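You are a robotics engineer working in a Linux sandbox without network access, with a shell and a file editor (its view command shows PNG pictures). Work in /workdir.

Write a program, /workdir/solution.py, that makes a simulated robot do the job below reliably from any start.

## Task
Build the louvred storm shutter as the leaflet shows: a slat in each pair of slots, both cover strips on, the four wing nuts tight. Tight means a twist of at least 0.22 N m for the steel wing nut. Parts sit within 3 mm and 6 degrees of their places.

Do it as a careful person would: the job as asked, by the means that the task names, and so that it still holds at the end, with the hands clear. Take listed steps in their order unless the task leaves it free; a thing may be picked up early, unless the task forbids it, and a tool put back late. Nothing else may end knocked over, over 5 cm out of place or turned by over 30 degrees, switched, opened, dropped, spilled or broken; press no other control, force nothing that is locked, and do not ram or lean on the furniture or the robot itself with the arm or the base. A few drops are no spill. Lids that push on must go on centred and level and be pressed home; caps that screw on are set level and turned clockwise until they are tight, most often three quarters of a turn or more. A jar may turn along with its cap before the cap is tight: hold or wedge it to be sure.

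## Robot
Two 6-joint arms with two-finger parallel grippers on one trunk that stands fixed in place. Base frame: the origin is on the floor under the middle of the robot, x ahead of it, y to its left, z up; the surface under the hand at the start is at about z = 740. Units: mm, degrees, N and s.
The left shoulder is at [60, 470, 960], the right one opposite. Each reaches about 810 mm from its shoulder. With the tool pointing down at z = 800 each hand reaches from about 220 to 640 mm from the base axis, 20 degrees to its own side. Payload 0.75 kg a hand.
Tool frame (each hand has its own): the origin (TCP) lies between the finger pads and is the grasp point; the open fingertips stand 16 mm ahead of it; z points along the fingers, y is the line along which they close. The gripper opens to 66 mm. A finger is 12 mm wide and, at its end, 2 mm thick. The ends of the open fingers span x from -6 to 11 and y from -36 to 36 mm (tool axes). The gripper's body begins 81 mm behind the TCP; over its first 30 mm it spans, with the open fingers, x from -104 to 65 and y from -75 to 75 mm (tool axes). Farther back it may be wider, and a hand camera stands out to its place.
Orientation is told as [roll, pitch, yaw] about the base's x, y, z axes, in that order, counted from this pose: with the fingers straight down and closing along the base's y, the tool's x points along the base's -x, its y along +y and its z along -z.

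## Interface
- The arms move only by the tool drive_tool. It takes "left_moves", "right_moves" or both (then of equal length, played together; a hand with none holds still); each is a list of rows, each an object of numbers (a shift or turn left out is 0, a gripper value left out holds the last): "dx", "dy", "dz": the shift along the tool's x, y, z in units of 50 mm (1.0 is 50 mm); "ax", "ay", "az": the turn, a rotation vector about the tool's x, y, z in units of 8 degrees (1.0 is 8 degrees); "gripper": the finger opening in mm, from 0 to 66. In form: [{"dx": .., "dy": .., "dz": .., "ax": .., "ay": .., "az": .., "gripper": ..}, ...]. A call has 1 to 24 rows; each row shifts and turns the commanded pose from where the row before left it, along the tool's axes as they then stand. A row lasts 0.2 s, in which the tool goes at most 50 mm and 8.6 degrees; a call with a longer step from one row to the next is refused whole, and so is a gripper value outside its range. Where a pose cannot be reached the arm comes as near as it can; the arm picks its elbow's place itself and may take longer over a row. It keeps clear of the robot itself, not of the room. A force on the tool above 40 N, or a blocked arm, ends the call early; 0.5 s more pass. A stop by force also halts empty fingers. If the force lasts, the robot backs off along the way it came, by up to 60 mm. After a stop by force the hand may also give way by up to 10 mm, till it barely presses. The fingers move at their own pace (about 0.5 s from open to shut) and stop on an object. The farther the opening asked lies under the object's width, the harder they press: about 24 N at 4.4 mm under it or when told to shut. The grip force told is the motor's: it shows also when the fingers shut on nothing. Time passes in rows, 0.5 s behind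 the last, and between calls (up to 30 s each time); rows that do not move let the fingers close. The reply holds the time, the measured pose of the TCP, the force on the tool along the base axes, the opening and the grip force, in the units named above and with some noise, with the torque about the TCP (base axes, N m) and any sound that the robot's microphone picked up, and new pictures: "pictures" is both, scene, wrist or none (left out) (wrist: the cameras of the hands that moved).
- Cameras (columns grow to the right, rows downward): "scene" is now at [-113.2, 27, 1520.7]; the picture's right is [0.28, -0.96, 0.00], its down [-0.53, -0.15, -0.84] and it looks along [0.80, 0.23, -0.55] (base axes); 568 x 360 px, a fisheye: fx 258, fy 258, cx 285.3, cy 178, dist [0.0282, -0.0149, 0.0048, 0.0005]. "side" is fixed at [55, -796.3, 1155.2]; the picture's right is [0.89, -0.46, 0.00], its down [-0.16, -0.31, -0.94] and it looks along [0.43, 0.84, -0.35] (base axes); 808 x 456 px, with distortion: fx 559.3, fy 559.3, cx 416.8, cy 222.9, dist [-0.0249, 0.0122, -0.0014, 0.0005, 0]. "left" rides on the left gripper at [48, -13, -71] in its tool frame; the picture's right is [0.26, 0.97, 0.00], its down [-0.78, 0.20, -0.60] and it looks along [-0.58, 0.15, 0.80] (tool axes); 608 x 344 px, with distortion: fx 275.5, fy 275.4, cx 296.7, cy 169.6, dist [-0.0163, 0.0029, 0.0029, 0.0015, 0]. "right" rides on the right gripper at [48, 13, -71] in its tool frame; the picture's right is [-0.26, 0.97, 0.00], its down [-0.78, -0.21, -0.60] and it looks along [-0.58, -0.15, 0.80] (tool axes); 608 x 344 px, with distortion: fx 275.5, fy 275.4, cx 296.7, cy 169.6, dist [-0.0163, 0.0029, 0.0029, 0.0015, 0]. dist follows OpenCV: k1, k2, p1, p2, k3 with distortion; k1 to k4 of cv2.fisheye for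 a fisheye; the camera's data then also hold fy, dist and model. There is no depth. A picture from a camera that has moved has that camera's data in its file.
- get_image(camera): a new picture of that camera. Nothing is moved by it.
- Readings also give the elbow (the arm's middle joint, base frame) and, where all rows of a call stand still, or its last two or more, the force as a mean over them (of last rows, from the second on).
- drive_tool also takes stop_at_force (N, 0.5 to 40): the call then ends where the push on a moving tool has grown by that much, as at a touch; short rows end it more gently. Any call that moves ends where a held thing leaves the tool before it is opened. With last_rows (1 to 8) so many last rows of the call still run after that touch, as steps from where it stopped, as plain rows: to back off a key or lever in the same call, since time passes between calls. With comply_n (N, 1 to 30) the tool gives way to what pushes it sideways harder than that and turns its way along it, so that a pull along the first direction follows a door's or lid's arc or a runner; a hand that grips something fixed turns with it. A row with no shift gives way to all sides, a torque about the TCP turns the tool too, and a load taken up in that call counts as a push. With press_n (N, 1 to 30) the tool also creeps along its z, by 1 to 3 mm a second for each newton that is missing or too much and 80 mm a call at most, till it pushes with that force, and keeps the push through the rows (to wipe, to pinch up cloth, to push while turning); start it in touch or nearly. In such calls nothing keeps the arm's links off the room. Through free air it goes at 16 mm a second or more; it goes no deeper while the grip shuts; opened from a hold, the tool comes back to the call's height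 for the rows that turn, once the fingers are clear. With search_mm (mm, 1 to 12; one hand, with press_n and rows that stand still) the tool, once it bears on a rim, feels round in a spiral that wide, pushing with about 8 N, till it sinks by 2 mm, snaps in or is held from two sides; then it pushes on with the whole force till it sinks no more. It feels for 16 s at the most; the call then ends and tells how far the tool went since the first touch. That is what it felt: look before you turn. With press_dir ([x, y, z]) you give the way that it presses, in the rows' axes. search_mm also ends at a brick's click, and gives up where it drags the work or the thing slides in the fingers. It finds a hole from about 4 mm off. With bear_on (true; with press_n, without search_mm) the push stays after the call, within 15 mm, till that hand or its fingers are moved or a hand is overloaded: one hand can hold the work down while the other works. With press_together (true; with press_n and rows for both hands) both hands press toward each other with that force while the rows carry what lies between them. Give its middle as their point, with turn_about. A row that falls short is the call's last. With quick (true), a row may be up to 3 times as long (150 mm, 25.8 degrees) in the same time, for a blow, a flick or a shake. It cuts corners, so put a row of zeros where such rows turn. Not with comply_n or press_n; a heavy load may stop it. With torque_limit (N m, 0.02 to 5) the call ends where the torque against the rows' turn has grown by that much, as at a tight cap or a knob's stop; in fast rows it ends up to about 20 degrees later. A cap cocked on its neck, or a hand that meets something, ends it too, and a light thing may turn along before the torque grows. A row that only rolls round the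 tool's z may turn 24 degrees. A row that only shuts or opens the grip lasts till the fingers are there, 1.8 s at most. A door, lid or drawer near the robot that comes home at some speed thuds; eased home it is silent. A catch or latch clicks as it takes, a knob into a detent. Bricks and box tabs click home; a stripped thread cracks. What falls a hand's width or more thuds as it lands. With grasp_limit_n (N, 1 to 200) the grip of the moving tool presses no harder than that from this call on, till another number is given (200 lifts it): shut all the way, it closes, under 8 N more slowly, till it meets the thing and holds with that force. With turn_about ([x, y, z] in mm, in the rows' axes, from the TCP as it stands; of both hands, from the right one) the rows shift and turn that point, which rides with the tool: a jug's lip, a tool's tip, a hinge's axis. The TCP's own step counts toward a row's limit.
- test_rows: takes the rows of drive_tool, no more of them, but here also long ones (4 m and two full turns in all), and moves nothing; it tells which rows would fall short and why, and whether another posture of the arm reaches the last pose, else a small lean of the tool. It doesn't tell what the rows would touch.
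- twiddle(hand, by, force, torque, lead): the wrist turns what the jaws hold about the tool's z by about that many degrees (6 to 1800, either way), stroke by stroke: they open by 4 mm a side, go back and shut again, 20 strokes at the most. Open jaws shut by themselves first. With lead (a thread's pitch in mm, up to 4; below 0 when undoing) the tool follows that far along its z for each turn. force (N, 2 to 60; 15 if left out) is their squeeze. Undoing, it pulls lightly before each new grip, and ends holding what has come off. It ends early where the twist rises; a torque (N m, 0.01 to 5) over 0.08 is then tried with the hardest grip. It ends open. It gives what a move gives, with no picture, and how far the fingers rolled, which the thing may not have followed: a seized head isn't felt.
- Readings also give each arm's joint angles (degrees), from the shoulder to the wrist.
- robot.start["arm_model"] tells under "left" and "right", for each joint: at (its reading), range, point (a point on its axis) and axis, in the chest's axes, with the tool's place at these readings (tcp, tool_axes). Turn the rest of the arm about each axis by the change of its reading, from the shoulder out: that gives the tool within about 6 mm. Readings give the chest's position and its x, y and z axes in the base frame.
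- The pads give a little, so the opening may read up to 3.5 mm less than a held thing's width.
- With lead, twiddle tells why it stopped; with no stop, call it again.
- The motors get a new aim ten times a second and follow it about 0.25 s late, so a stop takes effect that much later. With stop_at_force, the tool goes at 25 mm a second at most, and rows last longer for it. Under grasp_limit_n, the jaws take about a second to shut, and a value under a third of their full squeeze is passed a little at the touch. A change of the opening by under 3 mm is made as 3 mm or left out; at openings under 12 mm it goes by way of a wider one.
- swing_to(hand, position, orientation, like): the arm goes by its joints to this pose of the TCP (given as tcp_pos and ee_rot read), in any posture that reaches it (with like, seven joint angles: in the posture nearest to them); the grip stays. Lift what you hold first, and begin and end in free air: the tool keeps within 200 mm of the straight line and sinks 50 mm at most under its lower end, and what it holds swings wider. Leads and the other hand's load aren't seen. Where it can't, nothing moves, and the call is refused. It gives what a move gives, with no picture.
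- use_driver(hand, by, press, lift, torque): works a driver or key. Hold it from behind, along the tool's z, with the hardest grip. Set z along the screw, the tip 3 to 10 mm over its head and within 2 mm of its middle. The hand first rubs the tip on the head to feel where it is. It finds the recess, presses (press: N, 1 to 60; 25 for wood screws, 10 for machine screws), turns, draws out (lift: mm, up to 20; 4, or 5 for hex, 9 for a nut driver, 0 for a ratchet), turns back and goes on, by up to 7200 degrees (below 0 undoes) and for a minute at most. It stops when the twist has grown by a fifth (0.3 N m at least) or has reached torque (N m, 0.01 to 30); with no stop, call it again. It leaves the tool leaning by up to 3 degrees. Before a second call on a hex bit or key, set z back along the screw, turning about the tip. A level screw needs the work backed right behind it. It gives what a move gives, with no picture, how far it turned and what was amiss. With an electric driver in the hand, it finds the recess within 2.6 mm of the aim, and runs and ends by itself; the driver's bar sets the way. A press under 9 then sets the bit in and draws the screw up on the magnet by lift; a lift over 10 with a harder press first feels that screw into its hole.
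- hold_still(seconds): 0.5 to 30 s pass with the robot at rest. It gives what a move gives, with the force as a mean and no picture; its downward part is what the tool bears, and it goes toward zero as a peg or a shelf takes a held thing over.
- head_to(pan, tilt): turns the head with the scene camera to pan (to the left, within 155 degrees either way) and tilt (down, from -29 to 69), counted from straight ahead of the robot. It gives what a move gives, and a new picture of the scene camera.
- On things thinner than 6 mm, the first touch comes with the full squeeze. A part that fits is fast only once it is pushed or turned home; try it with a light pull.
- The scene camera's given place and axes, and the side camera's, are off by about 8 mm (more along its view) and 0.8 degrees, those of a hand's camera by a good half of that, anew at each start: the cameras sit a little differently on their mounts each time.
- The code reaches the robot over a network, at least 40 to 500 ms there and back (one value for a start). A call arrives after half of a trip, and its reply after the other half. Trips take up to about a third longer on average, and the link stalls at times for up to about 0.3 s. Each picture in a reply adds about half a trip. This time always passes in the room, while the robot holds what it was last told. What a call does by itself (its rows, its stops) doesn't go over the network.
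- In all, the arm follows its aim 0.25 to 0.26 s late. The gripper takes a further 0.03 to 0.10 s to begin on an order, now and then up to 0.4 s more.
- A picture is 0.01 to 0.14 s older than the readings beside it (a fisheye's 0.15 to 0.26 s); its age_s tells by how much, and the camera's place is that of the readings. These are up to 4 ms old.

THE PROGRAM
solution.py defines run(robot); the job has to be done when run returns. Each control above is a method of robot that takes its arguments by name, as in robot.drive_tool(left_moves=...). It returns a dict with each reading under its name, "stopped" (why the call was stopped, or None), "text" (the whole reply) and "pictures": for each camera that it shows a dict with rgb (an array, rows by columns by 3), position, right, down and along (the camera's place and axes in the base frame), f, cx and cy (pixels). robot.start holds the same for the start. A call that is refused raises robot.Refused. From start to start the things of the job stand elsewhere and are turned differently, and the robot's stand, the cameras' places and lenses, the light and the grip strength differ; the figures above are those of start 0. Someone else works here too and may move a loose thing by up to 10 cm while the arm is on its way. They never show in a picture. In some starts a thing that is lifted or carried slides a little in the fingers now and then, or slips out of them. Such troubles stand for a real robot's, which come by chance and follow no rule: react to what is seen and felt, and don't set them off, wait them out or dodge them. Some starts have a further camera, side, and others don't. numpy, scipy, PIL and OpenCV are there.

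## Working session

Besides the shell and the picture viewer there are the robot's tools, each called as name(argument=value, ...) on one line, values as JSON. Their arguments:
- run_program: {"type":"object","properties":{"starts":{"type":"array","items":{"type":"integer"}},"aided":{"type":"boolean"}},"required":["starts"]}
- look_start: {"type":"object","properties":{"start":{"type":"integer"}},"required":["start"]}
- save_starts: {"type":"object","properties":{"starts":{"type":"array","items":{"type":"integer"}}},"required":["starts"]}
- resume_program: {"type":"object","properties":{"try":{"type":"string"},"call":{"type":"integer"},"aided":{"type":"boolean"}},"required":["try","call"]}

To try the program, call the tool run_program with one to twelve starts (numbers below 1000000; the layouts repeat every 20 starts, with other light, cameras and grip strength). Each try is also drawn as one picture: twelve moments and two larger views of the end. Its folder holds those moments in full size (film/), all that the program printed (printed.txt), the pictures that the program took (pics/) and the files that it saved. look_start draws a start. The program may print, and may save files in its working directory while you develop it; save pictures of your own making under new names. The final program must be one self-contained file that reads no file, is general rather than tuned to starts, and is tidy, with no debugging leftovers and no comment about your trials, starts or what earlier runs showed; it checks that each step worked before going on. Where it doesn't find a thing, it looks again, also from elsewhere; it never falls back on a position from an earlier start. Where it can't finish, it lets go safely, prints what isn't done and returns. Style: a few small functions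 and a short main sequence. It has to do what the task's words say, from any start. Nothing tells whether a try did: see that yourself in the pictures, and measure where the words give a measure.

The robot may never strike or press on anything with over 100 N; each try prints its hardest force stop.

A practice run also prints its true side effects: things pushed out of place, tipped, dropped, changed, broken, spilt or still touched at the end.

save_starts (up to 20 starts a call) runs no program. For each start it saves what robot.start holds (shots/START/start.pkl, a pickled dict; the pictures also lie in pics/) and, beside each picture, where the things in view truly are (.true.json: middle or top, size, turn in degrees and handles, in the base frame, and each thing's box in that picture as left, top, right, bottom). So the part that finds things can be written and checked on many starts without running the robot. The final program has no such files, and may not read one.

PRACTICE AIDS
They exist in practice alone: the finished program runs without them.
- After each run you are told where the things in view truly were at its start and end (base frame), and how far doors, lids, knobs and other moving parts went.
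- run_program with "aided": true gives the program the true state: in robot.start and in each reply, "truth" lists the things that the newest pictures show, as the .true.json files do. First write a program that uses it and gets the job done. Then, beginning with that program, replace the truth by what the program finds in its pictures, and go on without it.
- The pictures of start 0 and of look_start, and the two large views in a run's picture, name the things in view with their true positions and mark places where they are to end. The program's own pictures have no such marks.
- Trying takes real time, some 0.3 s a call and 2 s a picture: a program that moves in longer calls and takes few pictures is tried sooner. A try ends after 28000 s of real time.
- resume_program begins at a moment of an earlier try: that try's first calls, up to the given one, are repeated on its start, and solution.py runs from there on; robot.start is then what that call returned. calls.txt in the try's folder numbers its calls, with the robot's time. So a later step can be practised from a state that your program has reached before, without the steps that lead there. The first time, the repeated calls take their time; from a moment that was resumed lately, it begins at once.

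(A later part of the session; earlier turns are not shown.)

```bash
cd /workdir; cat src/f_bench.py src/g_handling.py
```

```text
# ---------------------------------------------------------------- the kinds of part, and the ways to hold them


class Grip:
    """The tool's pose on a part, which it reaches along the part's z, and the width that the fingers meet.
    Where the shutting fingers turn the part, hold is the pose that results."""

    def __init__(self, pose, width, spare, cost, hold=None):
        self.pose, self.width, self.opening, self.cost = pose, width, width + spare, cost
        self.hold = pose if hold is None else hold


class Kind(Model):
    """A kind of part; each of its rests is a pose in which it may lie, with the height at which it shows."""

    def __init__(self, name, edges, boxes, colour, grips, rests, **looks):
        super().__init__(edges, boxes, colour, **looks)
        self.name, self.rests, self.cloud, self.length = name, rests, cloud(boxes), np.ptp(self.points[:, 0])
        roomy = [grip for grip in grips if gap(apply(grip.pose, BODY_POINTS), [(np.eye(4), boxes)]) > 6]
        self.grips = sorted(roomy, key=lambda grip: grip.cost)

    def apart(self, pose, other):
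        return norm(apply(pose, self.cloud) - apply(other, self.cloud), axis=1).max()


def leaning_grips(place, offsets, leans, width, spare, cost=0):
    """Grips whose fingertips end at the level of place, moved along its x and leaning about its y."""
    return [Grip(place @ shift(offset, 0, 5 * abs(np.sin(np.radians(lean)))) @ turn(flip * Z) @ turn(lean * Y) @ FINGERTIP, width, spare,
                 cost + abs(offset) / 25 + abs(lean) / 12 + (lean < 0))
            for offset in offsets for lean in leans for flip in (0, 180)]


def wing_grips():
    """Grips on the faces of one wing. Those that are skewed or lean over the barrel serve to fetch a nut from an awkward place."""
    grips = []
    for wing, lean, flip in itertools.product((0, 180), range(-35, 50, 7), (0, 180)):
        inner_corner = shift(-2.5, 0, 9) if lean < 0 else shift(-3 - lean / 21, 0, 3 + lean / 6.3)
        place, tool = turn(wing * Z) @ shift(15), inner_corner @ turn(lean * Y) @ shift(5) @ turn(flip * Z) @ FINGERTIP
        for skew in both_ways(16, 32):
            cost = abs(lean) / 12 + 12 * (lean < 0) + (skew and 10 + abs(skew) / 10)
            grips.append(Grip(place @ turn(skew * Z) @ tool, 3.5, 10 + abs(skew) / 7, cost, place @ tool))
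    return grips


def both_ways(*values):
    return [0, *values, *(-value for value in values)]


SLAT_BOX = ((-98.8, -3.5, -24), (98.8, 3.5, 24))
SLAT = Kind("slat", box_edges(*SLAT_BOX), [SLAT_BOX], WHITE,
            leaning_grips(shift(z=7), both_ways(20, 40, 60, 75), both_ways(10, 20, 30, 38), 7, 10), [(shift(z=32), 56)], step=3, radius=1.6)
STRIP = Kind("cover strip", strip_edges(), [((-184, -18, 0), (184, 18, 12))], YELLOW,
             leaning_grips(shift(z=2.5), both_ways(25, 50, 75), both_ways(12, 24, 33, 41), 36, 12), [(shift(), 12)])
NUT = Kind("wing nut", nut_edges(), NUT_BOXES, STEEL,
           wing_grips() + leaning_grips(turn(90 * Z) @ shift(z=7), [0], both_ways(14, 28, 42), 38, 12, 14), [(shift(), 13)], step=2, shine=0.6)
COUNTS = {SLAT: 8, STRIP: 2, NUT: 4}


class Part:
    def __init__(self, kind, pose):
        self.kind, self.pose = kind, pose


# ---------------------------------------------------------------- the bench


def stencil(kind, rest, step):
    """A part seen from above, with a border that counts against it."""
    corners = [apply(rest, box)[:, :2] for box in kind.boxes]
    cells = grid(*np.outer((-1, 1), (np.abs(corners).max((0, 1)) // step + 5) * step), step)
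    shape = np.any([((cells >= box.min(0)) & (cells <= box.max(0))).all(1) for box in corners], 0)
    shape = shape.reshape(len(set(cells[:, 0])), -1).astype(np.float32)
    border = cv2.dilate(shape, np.ones((9, 9))) - cv2.dilate(shape, np.ones((3, 3)))
    return shape - border * shape.sum() / border.sum() * (2.5 if kind is NUT else 1)


def colour_of(kind, view):
    """How much each pixel looks like this kind of part."""
    blue, bright = view.against_table()
    grey = (blue > 0.22) & (blue < 1.1)
    looks = {SLAT: grey * np.exp(bright).clip(0, 2.2) / 2, STRIP: blue < -0.45, NUT: grey & (bright > -0.4)}[kind]
    return (looks * (view.covered == 0)).astype(np.float32)


class Bench:
    """The arms, the frame, the loose parts and those that are built in."""

    def __init__(self, robot):
        self.arms = self.left, self.right = Arm(robot, "left"), Arm(robot, "right")
        self.left.other, self.right.other = self.right, self.left
        self.frame, self.loose, self.built = np.eye(4), [], []

    def things(self, but=None):
        """All that is known to lie on the table."""
        parts = [(part.pose, part.kind.boxes) for part in self.loose if part is not but]
        return parts + [(self.frame @ part.pose, part.kind.boxes) for part in self.built if part is not but] + [(self.frame, FRAME_BARS)]

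    def suits(self, arm, pose, opening, but=None):
        """Whether the arm reaches this pose and the hand has room there; the fingertips need less of it."""
        if arm.slack(pose) < 1.5:
            return False
        studs = [((x - 9, y - 9, 0), (x + 9, y + 9, STUD_TOP)) for x, y in STUDS]
        things = self.things(but) + [arm.leaflet, (arm.base, STAND)]
        body, fingers = apply(pose, BODY_POINTS), apply(pose, finger_points(round(opening)))
        return (body[:, 2].min() > 10 and fingers[:, 2].min() > 0.5
                and gap(body, things + [(self.frame, studs)]) > 8 and gap(fingers, things) > 1)

    def screens(self, arm, but=None):
        """What may hide a thing from this hand's camera."""
        return self.things(but) + arm.other.shape()

    def viewpoint(self, arm, part, before, slant):
        """The pose of the tool from which its camera adds most to what the views before tell of a part's pose."""
        lens, kind, screens, found = arm.lens, part.kind, self.screens(arm, part), []

        def insight(view, seen):
            rows = kind.insight(apply(inv(part.pose), view.pose[:3, 3]))[seen]
            return rows.T @ rows

        def worth(seen):
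            return 1 / np.trace(inv(known + insight(lens, seen)))

        known = sum((insight(view, kind.visible(view, part.pose, screens)[0]) for view in before), 1e-6 * np.eye(6))
        for _ in range(20000):
            way, tilt, far, roll, nod, pan = RANDOM.uniform((-180, 0, 130, -180, -22, -15), (180, slant, 260 + kind.length, 180, 8, 15))
            lens.pose = shift(*part.pose[:3, 3]) @ turn(way * Z) @ turn(tilt * Y) @ shift(z=far) @ DOWN @ turn(roll * Z) @ turn((nod, pan, 0))
            tool = lens.pose @ inv(arm.mount)
            if arm.slack(tool) > 4 and all(norm((lens.pose - view.pose)[:3, 3]) > 90 for view in before):
                seen = kind.visible(lens, part.pose)[0] & lens.inside(lens.project(apply(part.pose, kind.points)), 40)
                found.append((worth(seen), 1 - abs(arm.joints_for(tool) - arm.q).max() / 600, seen, tool))
            if len(found) > 400:
                break
        things = self.things() + [(part.pose, kind.boxes), arm.leaflet, (arm.base, STAND)] + (arm.other.shape() if arm.other.load else [])
        best, choice = 0, None
        for most, ease, seen, tool in sorted(found, key=lambda item: -item[0]):
            points, lens.pose = np.r_[arm.points(tool), arm.forearm_points(arm.joints_for(tool))], tool @ arm.mount
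            if most * ease > best and points[:, 2].min() > 40 and gap(points, things) > 45:
                value = ease * worth(seen & kind.visible(lens, part.pose, screens + [(tool, finger_boxes(54))])[0])
                if value > best:
                    best, choice = value, tool
        if choice is None:
            raise Failed(f"the {arm.name} hand finds no place to look from")
        return choice

    def view(self, arm, part, before=(), slant=70):
        arm.open()
        arm.travel(self.viewpoint(arm, part, before, slant))
        return arm.look()

    def follow_frame(self, arm, views):
        """The frame has a little play between its corner blocks; this finds where it now lies."""
        load = [(arm.other.load.pose, arm.other.load.kind.boxes)] if arm.other.load else []
        fit = FRAME.fit(views, shift(*self.frame[:2, 3]) @ turn(heading(self.frame[:2, 0]) * Z), (1, 1, 0.3, 0.05, 0.05, 0.3), (4, 2.5, 2),
                        self.screens(arm) + load)
        note("frame", untwist(fit.pose), fit.hits, fit.share)
        if fit.share > 0.4:
            self.frame = fit.pose

    def nearer_arm(self, pose):
        return min(self.arms, key=lambda arm: norm(arm.base[:2, 3] - pose[:2, 3]))

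    def sweep(self):
        """Pictures of the whole table."""
        views = []
        for arm in self.arms:
            for out, pitch, headings in ((290, 25, range(-62, 39, 25)), (470, 12, range(24, -73, -24))):
                for angle in headings:
                    place = shift(*arm.base[:2, 3], 250) @ turn(angle * arm.side * Z) @ shift(out)
                    arm.travel(place @ turn(pitch * Y) @ DOWN)
                    arm.open()
                    views.append(arm.look())
        return views

    def detect(self, views, kind):
        """The parts of this kind that the pictures show, the surest first."""
        low, high, step = np.array([max(self.left.base[0, 3] + 100, -290), -650]), (400, 630), 2
        colours, found = [colour_of(kind, view) for view in views], []
        taken = self.things() + [self.left.leaflet]
        for rest, height in kind.rests:
            peaks = best_places(mosaic(views, colours, low, high, height, step), stencil(kind, rest, step), range(-90, 90, 15 if kind is NUT else 2))
            peaks = [(score, shift(*(low + step * cell)) @ turn(yaw * Z) @ rest) for score, cell, yaw in peaks if score > 0.15]
            for score, pose in [peak for peak in peaks if gap(peak[1][None, :3, 3], taken) > 5][:20]:
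                near = sorted(views, key=lambda view: (not view.shows(pose[:3, 3]), norm(view.pose[:3, 3] - pose[:3, 3])))[:4]
                fit = kind.fit(near, pose, (9, 9, 0, 0, 0, 8), (5, 3, 2.5, 2), self.things(), about=inv(rest))
                found.append((score * fit.share, fit.pose))
        parts = []
        for sureness, pose in sorted(found, key=lambda item: -item[0]):
            if sureness > 0.22 and all(norm(pose[:3, 3] - part.pose[:3, 3]) > 15 for part in parts):
                parts.append(Part(kind, pose))
        return parts

    def survey(self):
        views, self.loose = self.sweep(), []
        for kind, count in COUNTS.items():
            self.loose += self.detect(views, kind)[:count - sum(part.kind is kind for part in self.built)]


# ---------------------------------------------------------------- taking parts and passing them on
# A path is a list of poses that a part passes through, with a cost; a way is an arm and a grip for a path.

Path = namedtuple("Path", "poses cost part", defaults=(0, None))
Way = namedtuple("Way", "cost arm grip path")
RELAYS = {STRIP: [shift(x, 0, FRAME_TOP) @ turn(yaw * Z) for x in (-55, -20, 15) for yaw in (90, -90)],
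          NUT: [shift(-108, y, STRIP_TOP) @ turn(yaw * Z) for y in (-40, 0, 40) for yaw in range(0, 360, 20)]}


def approach(part, height=60):
    return Path([part.pose @ shift(z=height), part.pose], 0, part)


def ways(bench, paths, options, margin=3, limit=np.inf):
    """The easier ways in which these options, each an arm and a grip, can follow a path; the easiest comes first."""
    found = []
    for path in paths:
        for arm, grip in options:
            if arm.slack(path.poses[-1] @ grip.pose) > margin:
                postures = np.array([arm.joints_for(pose @ grip.pose) for pose in path.poses])
                slack = min((postures - LOWEST).min(), (HIGHEST - postures).min())
                if slack > margin and np.ptp(postures, axis=0).max() < 90:
                    found.append(Way(path.cost + grip.cost + 12 / slack, arm, grip, path))
    for way in sorted(found, key=lambda way: way.cost):
        if way.cost < limit and all(bench.suits(way.arm, pose @ way.grip.pose, way.grip.opening, way.path.part) for pose in way.path.poses):
            limit = min(limit, way.cost + 4)
            yield way


def all_options(arms, kind):
    return [(arm, grip) for arm in arms for grip in kind.grips]


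def options_of(found):
    return list({(way.arm, way.grip): None for way in found})


def present_hold(arm):
    """The grip that the arm has; a nut that has slid far in it is held too loosely to be built in."""
    loose = arm.load.kind is NUT and min(NUT.apart(arm.held, inv(grip.hold)) for grip in NUT.grips) > 7
    return [(arm, Grip(inv(arm.held), arm.opening, 10, 100 * loose))]


def close_on(arm, part, grip):
    """Goes in on a part from above it, shuts the fingers and checks that they hold it."""
    above, goal = part.pose @ shift(z=26) @ grip.pose, part.pose @ grip.pose
    tips = [(3.5, y, 16) for y in (-grip.width / 2, grip.width / 2)]
    arm.grip(grip.opening)
    arm.line(above)
    arm.settle(above, 1.5, tips, part.pose[:3, 2])
    arm.line(part.pose @ shift(z=1) @ grip.pose, step=4)
    note("down", untwist(inv(goal) @ arm.pose), arm.force)
    if arm.miss(goal, tips) < 8:
        arm.settle(goal, 0.9, tips, tries=6)
        off = untwist(inv(goal) @ arm.pose)
        arm.grip(0)
        note("grip", part.kind.name, arm.name, off, arm.opening, arm.grip_force, arm.force)
        if max(1, grip.width - 4.5) <= arm.opening < grip.width + 2.5:
            arm.load, arm.held = part, inv(grip.hold @ twist(off * (1, 0, 1, 0, 1, 0)))
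            return
        arm.grip(max(grip.opening, arm.opening + 6))
    arm.line(part.pose @ shift(z=45) @ grip.pose)
    raise Failed(f"the fingers miss the {part.kind.name}")


def steady(arm, pose, tolerance):
    """Takes the held part straight to a pose, and settles it there."""
    ends = arm.load.kind.cloud[[arm.load.kind.cloud[:, 0].argmin(), arm.load.kind.cloud[:, 0].argmax()]]
    arm.line(pose @ inv(arm.held))
    return arm.settle(pose @ inv(arm.held), tolerance, apply(arm.held, ends), pose[:3, 2])


def let_go(arm, back=45):
    """Opens the fingers a little and draws them off the part, along its z."""
    away = arm.load.pose @ shift(z=back) @ inv(arm.held)
    arm.load = None
    arm.grip(arm.opening + 10)
    arm.line(away)


def pick(bench, way):
    """Has a last look at a loose part, and lifts it."""
    arm, grip, part = way.arm, way.grip, way.path.part
    arm.open()
    arm.travel(way.path.poses[0] @ grip.pose)
    view = arm.look()
    fit = part.kind.fit([view], part.pose, (2, 2, 0, 0, 0, 3), (7, 4, 3, 2.5), bench.things(part))
    sketch(view, [(part.kind, fit.pose)])
    note("last look", part.kind.name, untwist(inv(part.pose) @ fit.pose), fit.hits, fit.share, fit.overall, "grip", untwist(grip.pose @ inv(FINGERTIP)), way.cost)
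    if fit.overall < 0.35:
        raise Failed(f"the {part.kind.name} is no longer where it was")
    part.pose = fit.pose
    close_on(arm, part, grip)
    bench.loose.remove(part)
    under_the_stand = arm.base[0, 3] + STAND[0][1][0] + 25 - apply(part.pose, part.kind.cloud)[:, 0].min()
    arm.line(shift(z=24) @ arm.pose, step=6)
    if under_the_stand > 0:
        arm.line(shift(under_the_stand) @ arm.pose)


def check_hold(bench, arm):
    """Finds, in views of the other hand's camera, how the part lies in the fingers. If it has slid, one more view must agree."""
    part, kind, before, shots = arm.load, arm.load.kind, arm.held, []
    for _ in range(7):
        shots.append((bench.view(arm.other, part, [view for view, _ in shots[-2:]]), arm.pose))
        sketch(shots[-1][0], [(kind, part.pose)])
        views = [view.moved(arm.pose @ inv(then)) for view, then in shots[-3:]]
        if len(views) > 1:
            pads = dict(screens=bench.screens(arm.other), about=inv(before) @ shift(3.5, 0, 8))
            near = kind.fit(views, part.pose, (2.5, 1.5, 2.5, 1.5, 1.2, 1.2), (8, 5, 3, 2.5, 2), **pads)
            far = kind.search(views, arm.pose @ before, (5, 1.2, 7, 2, 3 + 700 / kind.length, 1.2), 80, reaches=(12, 7, 4, 2.5, 2), **pads)
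            fit = near if near.share > 0.55 and near.hits > 0.9 * far.hits else far
            note("hold", kind.name, arm.name, fit is near, untwist(before @ inv(arm.pose @ before) @ fit.pose @ inv(before)), fit.hits, fit.share, fit.overall, "other", near.hits, near.share, far.hits, far.share)
            if fit.share > 0.55:
                part.pose, arm.held = fit.pose, inv(arm.pose) @ fit.pose
                if fit is near:
                    arm.other.park()
                    return [view for view, _ in shots[-3:]]
    raise Failed(f"the {kind.name} is not to be seen in the hand")


def meeting(giver, wanted):
    """A pose for the giver's slat at which the other hand can take its free edge, that edge's side, and the grip."""
    taker, random, found = giver.other, np.random.default_rng(0), []
    plans = [(way.cost, way.grip, taker.joints_for(way.path.poses[0] @ way.grip.pose)) for way in wanted if way.arm is taker]
    plans = plans or [(grip.cost, grip, taker.rest_posture) for grip in SLAT.grips]
    middle = (giver.base[:3, 3] + taker.base[:3, 3]) / 2
    for trial in range(12000):
        place, (roll, pitch, yaw) = random.uniform((220, -90, -50), (360, 90, 60)), random.uniform((-60, -70, -90), (60, 70, 90))
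        tool = shift(*(middle + place)) @ turn(yaw * Z) @ turn(pitch * Y) @ turn((roll - 60 * giver.side) * X) @ turn(trial * 180 * Z) @ DOWN
        pose, (cost, grip, then) = tool @ giver.held, plans[random.integers(min(len(plans), 4 + trial // 300))]
        if giver.slack(tool) < 6 or giver.slack(pose @ shift(z=65) @ inv(giver.held)) < 6:
            continue
        for side in (turn(180 * X), turn(180 * Y)):
            theirs = [pose @ side @ shift(z=back) @ grip.pose for back in (0, 55)]
            if (slack := min(giver.slack(tool), *(taker.slack(p) for p in theirs))) > 6:
                hand = [(tool, HAND_BODY + finger_boxes(20)), (giver.forearm(giver.joints_for(tool)), [FOREARM_BOX])]
                points = np.r_[giver.points(tool), taker.points(theirs[0])]
                if (gap(apply(theirs[0], BODY_POINTS), hand) > 25 and points[:, 2].min() > CRUISE + 5
                        and gap(points, [giver.leaflet, (giver.base, STAND), (taker.base, STAND)]) > 35):
                    travel = abs(giver.joints_for(tool) - giver.q).max() + abs(taker.joints_for(theirs[0]) - then).max()
                    found.append((cost + 30 / slack + travel / 40, pose, side, grip))
        if len(found) > 40:
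            break
    if not found:
        raise Failed("the hands find no place to meet")
    return min(found, key=lambda item: item[0])[1:]


def hand_over(bench, giver, wanted):
    """Passes a slat to the other hand, in a grip for one of the wanted ways if that hand has any."""
    taker, part = giver.other, giver.load
    pose, side, grip = meeting(giver, wanted)
    note("meet", giver.joints_for(pose @ inv(giver.held)).round(), taker.joints_for(pose @ side @ grip.pose).round(), untwist(grip.pose @ inv(FINGERTIP)).round())
    giver.travel(pose @ inv(giver.held))
    giver.settle(pose @ inv(giver.held), 4)
    check_hold(bench, giver)
    taker.travel(part.pose @ side @ shift(z=55) @ grip.pose)
    close_on(taker, Part(SLAT, part.pose @ side), grip)
    let_go(giver, 65)


def relays(bench, kind, wanted):
    """The paths to places from which a part can be taken in a grip for one of the wanted ways."""
    paths = [approach(Part(kind, pose), 40) for pose in RELAYS.get(kind, [])]
    return [Path(path.poses, way.cost) for path in paths for way in itertools.islice(ways(bench, [path], options_of(wanted)), 1)]


def put_down(bench, arm, paths):
    """Lays the held part at the end of one of the paths."""
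    part, way = arm.load, next(ways(bench, paths, present_hold(arm), 1.5), None)
    if way is None:
        raise Failed(f"there is no place to lay the {part.kind.name} for another grip")
    above, place = (bench.frame @ pose for pose in way.path.poses)
    arm.travel(above @ inv(arm.held))
    check_hold(bench, arm)
    steady(arm, place @ shift(z=6), 1.5)
    arm.line(place @ shift(z=-1) @ inv(arm.held), step=3)
    note("laid", untwist(inv(place) @ part.pose), arm.force)
    let_go(arm)
    part.pose[2] = place[2]
    bench.loose.append(part)


def pickings(bench, kind, wanted):
    """Ways to take a loose part: in a grip for a wanted way, else in one that leads to a relay, else in any."""
    sources = [approach(part) for part in bench.loose if part.kind is kind]
    yield from ways(bench, sources, options_of(wanted))
    paths = relays(bench, kind, wanted)
    yield from ways(bench, sources, options_of(way for arm in bench.arms for way in ways(bench, paths, all_options([arm], kind))))
    yield from ways(bench, sources, all_options(bench.arms, kind))
    raise Failed(f"no {kind.name} is within reach")


def bring(bench, kind, paths):
    """Gets a part into a hand that can take it along one of the paths; returns that way."""
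    good = list(ways(bench, paths, all_options(bench.arms, kind)))
    if not good:
        raise Failed(f"no hand reaches the place of the {kind.name}")
    for _ in range(6):
        arm = next((arm for arm in bench.arms if arm.load), None)
        if arm is None:
            pick(bench, next(pickings(bench, kind, good)))
        elif way := next(ways(bench, paths, present_hold(arm), 1.5, good[0].cost + 6), None):
            return way
        elif kind is SLAT:
            hand_over(bench, arm, good)
        else:
            put_down(bench, arm, relays(bench, kind, good))
    raise Failed(f"no grip on the {kind.name} suits its place")


def line_up(bench, kind, paths):
    """Brings a part to the start of one of the paths, with its lie in the fingers measured; returns the arm and the path's poses."""
    for _ in range(3):
        way = bring(bench, kind, paths)
        arm = way.arm
        arm.travel(way.path.poses[0] @ inv(arm.held))
        arm.settle(way.path.poses[0] @ inv(arm.held), 4)
        bench.follow_frame(arm.other, check_hold(bench, arm))
        if any(ways(bench, [way.path], present_hold(arm), 1, 100)):
            return arm, [bench.frame @ pose for pose in way.path.poses]
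    raise Failed(f"the {kind.name} keeps sliding in the fingers")
```

```bash
cd /workdir; cat src/h_steps.py src/z_main.py; echo ------- V3; sed -n '/^def arc_for/,$p' src_v3/h_steps.py
```

```text
# ---------------------------------------------------------------- the steps

TWIST = 0.42


def carry(arm, *poses, step=3):
    arm.line(*(pose @ inv(arm.held) for pose in poses), step=step)
    note("carry", untwist(inv(poses[-1]) @ arm.load.pose), arm.force)


def is_seated(bench, part, spread, slant):
    """Whether a part shows within 2.5 mm of its place in the frame."""
    arm, views = bench.nearer_arm(part.pose), []
    for _ in range(2):
        views = [bench.view(arm, part, views, slant)]
        bench.follow_frame(arm, views)
        fit = part.kind.fit(views, bench.frame @ part.pose, spread, (6, 4, 2.5, 2), bench.screens(arm, part))
        note("seated", part.kind.name, untwist(inv(bench.frame @ part.pose) @ fit.pose), fit.hits, fit.overall)
        sketch(views[0], [(part.kind, fit.pose)])
        if fit.overall > 0.6 and part.kind.apart(fit.pose, bench.frame @ part.pose) < 2.5:
            return True
    return False


def release_home(bench, arm, seat, depth, spread, slant):
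    """Lets the held part slide to its seat, and helps it with the shut fingers if it sticks."""
    part, way = Part(arm.load.kind, seat), arm.load.pose
    pushed = shift(*(bench.frame @ seat - way)[:3, 3]) @ way
    above, home = (pushed @ shift(z=depth + z) @ inv(arm.held) for z in (45, -3))
    let_go(arm)
    bench.built.append(part)
    for _ in range(3):
        if is_seated(bench, part, spread, slant):
            return
        note("NOT SEATED")
        arm.grip(0)
        arm.travel(above)
        arm.settle(above, 1)
        arm.line(home, above, step=4)
    bench.built.remove(part)
    raise Failed(f"the {part.kind.name} does not sit in its place")


def slat_paths(seat):
    """One end dips into its slot and leans on the slot's end; then the other end follows. The fingers stop short of the seat.
    The aim is a little low, since the slots' lower lips guide the slat in."""
    def at(end, aside, back, tilt):
        corner = shift(99 * end, 0, -24)
        return seat @ shift(aside * end, -1.2 if back > 40 else 0, back) @ corner @ turn(tilt * end * Y) @ inv(corner)

    return [Path([at(end, *stage) @ turn(flip * Z) for stage in ((-2.5, 90, 3.5), (-2.5, 60, 3.5), (-2.5, 46, 3.5), (4, 46, 3.5), (3.5, 44, 0), (1, short, 0))], short - 25)
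            for end in (1, -1) for short in (25, 30, 35) for flip in (0, 180)]


def strip_paths(x):
    """A strip that the arm cannot reach when level is rolled towards the robot."""
    return [Path([shift(x, 0, STUD_TOP + z) @ turn(-roll * Y) @ turn(yaw * Z) for z in (20, 2.5, -6 if roll else -19)], roll)
            for roll in (0, 6, 12, 17, 22) for yaw in (90, -90)]


def fit_slat(bench, slot):
    seat = shift(0, slot, 23.3) @ turn(45 * X)
    arm, (start, mouth, dipped, leaning, level, end) = line_up(bench, SLAT, slat_paths(seat))
    ok = steady(arm, mouth, 1)
    note("mouth", ok, untwist(inv(mouth) @ arm.load.pose))
    for stage in ((dipped,), (leaning, level), (end,)):
        carry(arm, *stage, step=2.5)
        if SLAT.apart(arm.load.pose, stage[-1]) > 9:
            break
    else:
        check_hold(bench, arm)
        note("in", untwist(inv(end) @ arm.load.pose))
        if SLAT.apart(arm.load.pose, end) < 9:
            return release_home(bench, arm, seat, 17, (0.3, 0.3, 3, 0.3, 1, 0.1), 25)
    carry(arm, arm.load.pose @ shift(z=25), start, step=6)
    raise Failed("the slat does not enter its slots")


def feel_for(arm, mouth, stride):
    """Holds the part over its mouth, then over places round it, one after the other."""
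    for angle in (None, None, 0, 120, 240, 60, 180, 300):
        pose = mouth if angle is None else shift(*turn(angle * Z)[:3, 0] * stride) @ mouth
        ok = steady(arm, pose, 0.6)
        note("mouth", angle, ok, untwist(inv(pose) @ arm.load.pose))
        if arm.load.kind.apart(arm.load.pose, pose) < 5:
            yield pose


def fit_strip(bench, x):
    arm, (start, mouth, end) = line_up(bench, STRIP, strip_paths(x))
    for pose in feel_for(arm, mouth, 0.9):
        carry(arm, shift(z=-9) @ pose, step=2.5)
        if (pose - arm.load.pose)[2, 3] > 5.5:
            carry(arm, end)
            check_hold(bench, arm)
            note("in", untwist(inv(end) @ arm.load.pose))
            if STRIP.apart(arm.load.pose, end) < 6:
                return release_home(bench, arm, shift(x, 0, FRAME_TOP) @ turn(90 * Z), 9.5, (1, 1, 3, 3, 1, 0.3), 70)
            break
    carry(arm, shift(z=25) @ arm.load.pose, start, step=6)
    raise Failed("the cover strip does not go onto its studs")


def nut_paths(stud):
    """The nut comes down on its stud and is turned a little, to catch the thread."""
    return [Path([shift(*stud, STUD_TOP + z) @ turn((yaw - spin) * Z) for z, spin in ((22, 0), (2.5, 0), (0, 30))]) for yaw in range(0, 360, 10)]


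def start_nut(bench, stud):
    arm, (start, mouth, _) = line_up(bench, NUT, nut_paths(stud))
    for pose in feel_for(arm, mouth, 1.5):
        pressed = [shift(z=-6) @ pose @ turn(-spin * Z) for spin in range(0, 31, 5)]
        carry(arm, pressed[0], step=2)
        carry(arm, *pressed[1:])
        low = arm.load.pose
        carry(arm, shift(z=7) @ low)
        note("pull", (arm.load.pose - low)[2, 3], low[2, 3])
        if (arm.load.pose - low)[2, 3] < 2.5 and low[2, 3] < STUD_TOP + 2:
            carry(arm, low)
            nut = Part(NUT, shift(*stud, STUD_TOP - 1) @ turn(heading((inv(bench.frame) @ low)[:2, 0]) * Z))
            let_go(arm)
            bench.built.append(nut)
            return nut
    carry(arm, start)
    raise Failed("the wing nut does not catch its thread")


def find_on_stud(bench, nut):
    """Looks whether a nut sits on its stud, and how high."""
    arm, views = bench.nearer_arm(nut.pose), []
    for _ in range(4):
        views = [*views[-1:], bench.view(arm, nut, views[-1:], 60)]
        if len(views) == 2:
            bench.follow_frame(arm, views)
            fits = [NUT.fit(views, bench.frame @ nut.pose @ turn(yaw * Z), (0.7, 0.7, 3, 1, 1, 10), (8, 5, 3, 2.5), bench.screens(arm, nut))
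                    for yaw in range(0, 180, 15)]
            fit = max(fits, key=lambda fit: fit.hits)
            seen = inv(bench.frame) @ fit.pose
            note("on stud", untwist(inv(nut.pose) @ seen), seen[2, 3], fit.hits, fit.share, fit.overall)
            sketch(views[1], [(NUT, fit.pose)])
            if fit.share > 0.6 and norm((seen - nut.pose)[:2, 3]) < 2.5:
                nut.pose = shift(*nut.pose[:2, 3], np.clip(seen[2, 3], STRIP_TOP, STUD_TOP)) @ turn(heading(seen[:2, 0]) * Z)
                return
    bench.built.remove(nut)
    raise Failed("the wing nut is not on its stud")


def arc_for(bench, nut):
    """The arm that can swing farthest round a nut with a finger on either side, and its tool's poses, 4 degrees apart."""
    found, middle = [], shift(*(bench.frame @ nut.pose)[:2, 3], STRIP_TOP + 14)
    for arm, lean, flip in itertools.product(bench.arms, (0, 12, 22, 30, 36, 41, 46), (0, 180)):
        circle = [middle @ turn(-yaw * Z) @ turn(lean * Y) @ turn(flip * Z) @ shift(z=-12) @ FINGERTIP for yaw in range(0, 360, 4)]
        usable, arc = [arm.slack(pose) > 1.5 and bench.suits(arm, pose, 54, nut) for pose in circle], []
        for pose, fits in zip(circle * 2, usable * 2):
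            smooth = arc and abs(arm.joints_for(pose) - arm.joints_for(arc[-1])).max() < 20
            arc = [*arc[-69:], pose] if fits and smooth else [pose] * int(fits)
            if len(arc) > 8:
                found.append((4 * len(arc) - lean / 2 + min(arm.slack(arc[0]), arm.slack(pose), 20) / 8, arm, arc))
    if not found:
        raise Failed("no hand can turn the wing nut")
    return max(found, key=lambda item: item[0])[1:]


def stroke(arm, arc):
    """Pinches the nut and turns it along the arc, step by step once it resists; returns the last step and the greatest twist."""
    arm.settle(arc[0], 1.5, tries=4)
    arm.grip(0)
    note("pinch", untwist(inv(arc[0]) @ arm.pose), arm.opening, arm.torque, arm.force)
    step, most = 0, 0
    while step < len(arc) - 1 and most < TWIST:
        step += 1
        arm.follow([arm.joints_for(arc[step])])
        most = max(most, arm.torque)
        note("  step", step, untwist(inv(arc[step]) @ arm.pose), arm.opening, arm.grip_force, arm.torque, arm.force, arm.reply[arm.name + "_moment"])
        if arm.torque < 0.15:
            arm.follow([arm.joints_for(pose) for pose in [*arc[step + 2:-1:2], arc[-1]]], torque_limit=0.25)
            step = max(step, np.argmax([np.trace(pose[:3, :3].T @ arm.pose[:3, :3]) for pose in arc]))
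            note("  swing", step, untwist(inv(arc[step]) @ arm.pose), arm.opening, arm.grip_force, arm.torque, arm.force)
    arm.grip(54)
    return step, most


def tighten(bench, nut):
    """Turns a nut down, stroke by stroke, until it resists with the twist that is wanted."""
    arm, arc = arc_for(bench, nut)
    note("arc", arm.name, len(arc), arc[0][:3, 2])
    arm.grip(54)
    arm.travel(shift(z=30) @ arc[0])
    arm.settle(shift(z=30) @ arc[0], 2)
    arm.line(arc[0], step=5)
    for _ in range(20 + 800 // len(arc)):
        step, most = stroke(arm, arc)
        if most >= TWIST:
            return arm.line(shift(z=30) @ arc[step])
        arm.follow([arm.joints_for(pose) for pose in [*arc[step:0:-2], arc[0]]])
    raise Failed("the wing nut does not get tight")


def fit_nut(bench, stud):
    nut = next((part for part in bench.built if norm(part.pose[:2, 3] - stud) < 1), None) or start_nut(bench, stud)
    find_on_stud(bench, nut)
    tighten(bench, nut)
    find_on_stud(bench, nut)
    if nut.pose[2, 3] > STRIP_TOP + 3.5:
        raise Failed("the wing nut is not down on the strip")


def prepare(bench, robot):
    """Finds the frame, and then where the hands truly are."""
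    for arm in bench.arms:
        arm.follow([arm.rest_posture], gripper=66)
    view, frame = find_frame(robot)
    leaflet = find_leaflet(view, frame)
    for arm in bench.arms:
        arm.base, arm.leaflet = inv(frame) @ arm.shoulder, leaflet
    for arm in bench.arms:
        calibrate(arm)


def persist(bench, step, place):
    """Tries a step until it works; with empty hands, each new try begins with a new look at the table."""
    for tries_left in range(5, -1, -1):
        try:
            if tries_left < 5 and not any(arm.load for arm in bench.arms):
                bench.survey()
            return step(bench, place)
        except Failed as trouble:
            note("FAILED", step.__name__, place, trouble)
            if not tries_left:
                raise
------- V3
```

```bash
cd /workdir; ls src_v3 src_v3/*; grep -n "def " src_v3/h_steps.py 2>/dev/null; ls runs | tail -30
```

```text
src_v3/a_base.py
src_v3/b_parts.py
src_v3/c_vision.py
src_v3/d_arm.py
src_v3/e_calib.py
src_v3/f_bench.py
src_v3/g_handling.py
src_v3/h_steps.py
src_v3/z_main.py

src_v3:
a_base.py
b_parts.py
c_vision.py
d_arm.py
e_calib.py
f_bench.py
g_handling.py
h_steps.py
z_main.py
8:def carry(arm, *poses, step=3):
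13:def is_seated(bench, part, spread, slant):
27:def release_home(bench, arm, seat, depth, spread, slant):
46:def slat_paths(seat):
49:    def at(end, aside, back, tilt):
57:def strip_paths(x):
63:def fit_slat(bench, slot):
81:def feel_for(arm, mouth, stride):
90:def fit_strip(bench, x):
105:def nut_paths(stud):
110:def start_nut(bench, stud):
129:def fork(arm, place, lean, roll, back=0):
135:def fork_way(bench, place):
144:def find_on_stud(bench, nut):
163:def stroke(arm, at, roll):
186:def tighten(bench, nut):
203:def fit_nut(bench, stud):
019_start0
019_start18
019_start2
019_start4
020_start0
020_start18
020_start2
020_start4
021_start4
022_start0
022_start12
022_start18
022_start2
023_start18
024_start0
024_start1
024_start10
024_start11
024_start2
024_start3
024_start4
024_start5
024_start6
024_start7
024_start8
024_start9
025_start2
026_start2
027_start2
028_start2
```

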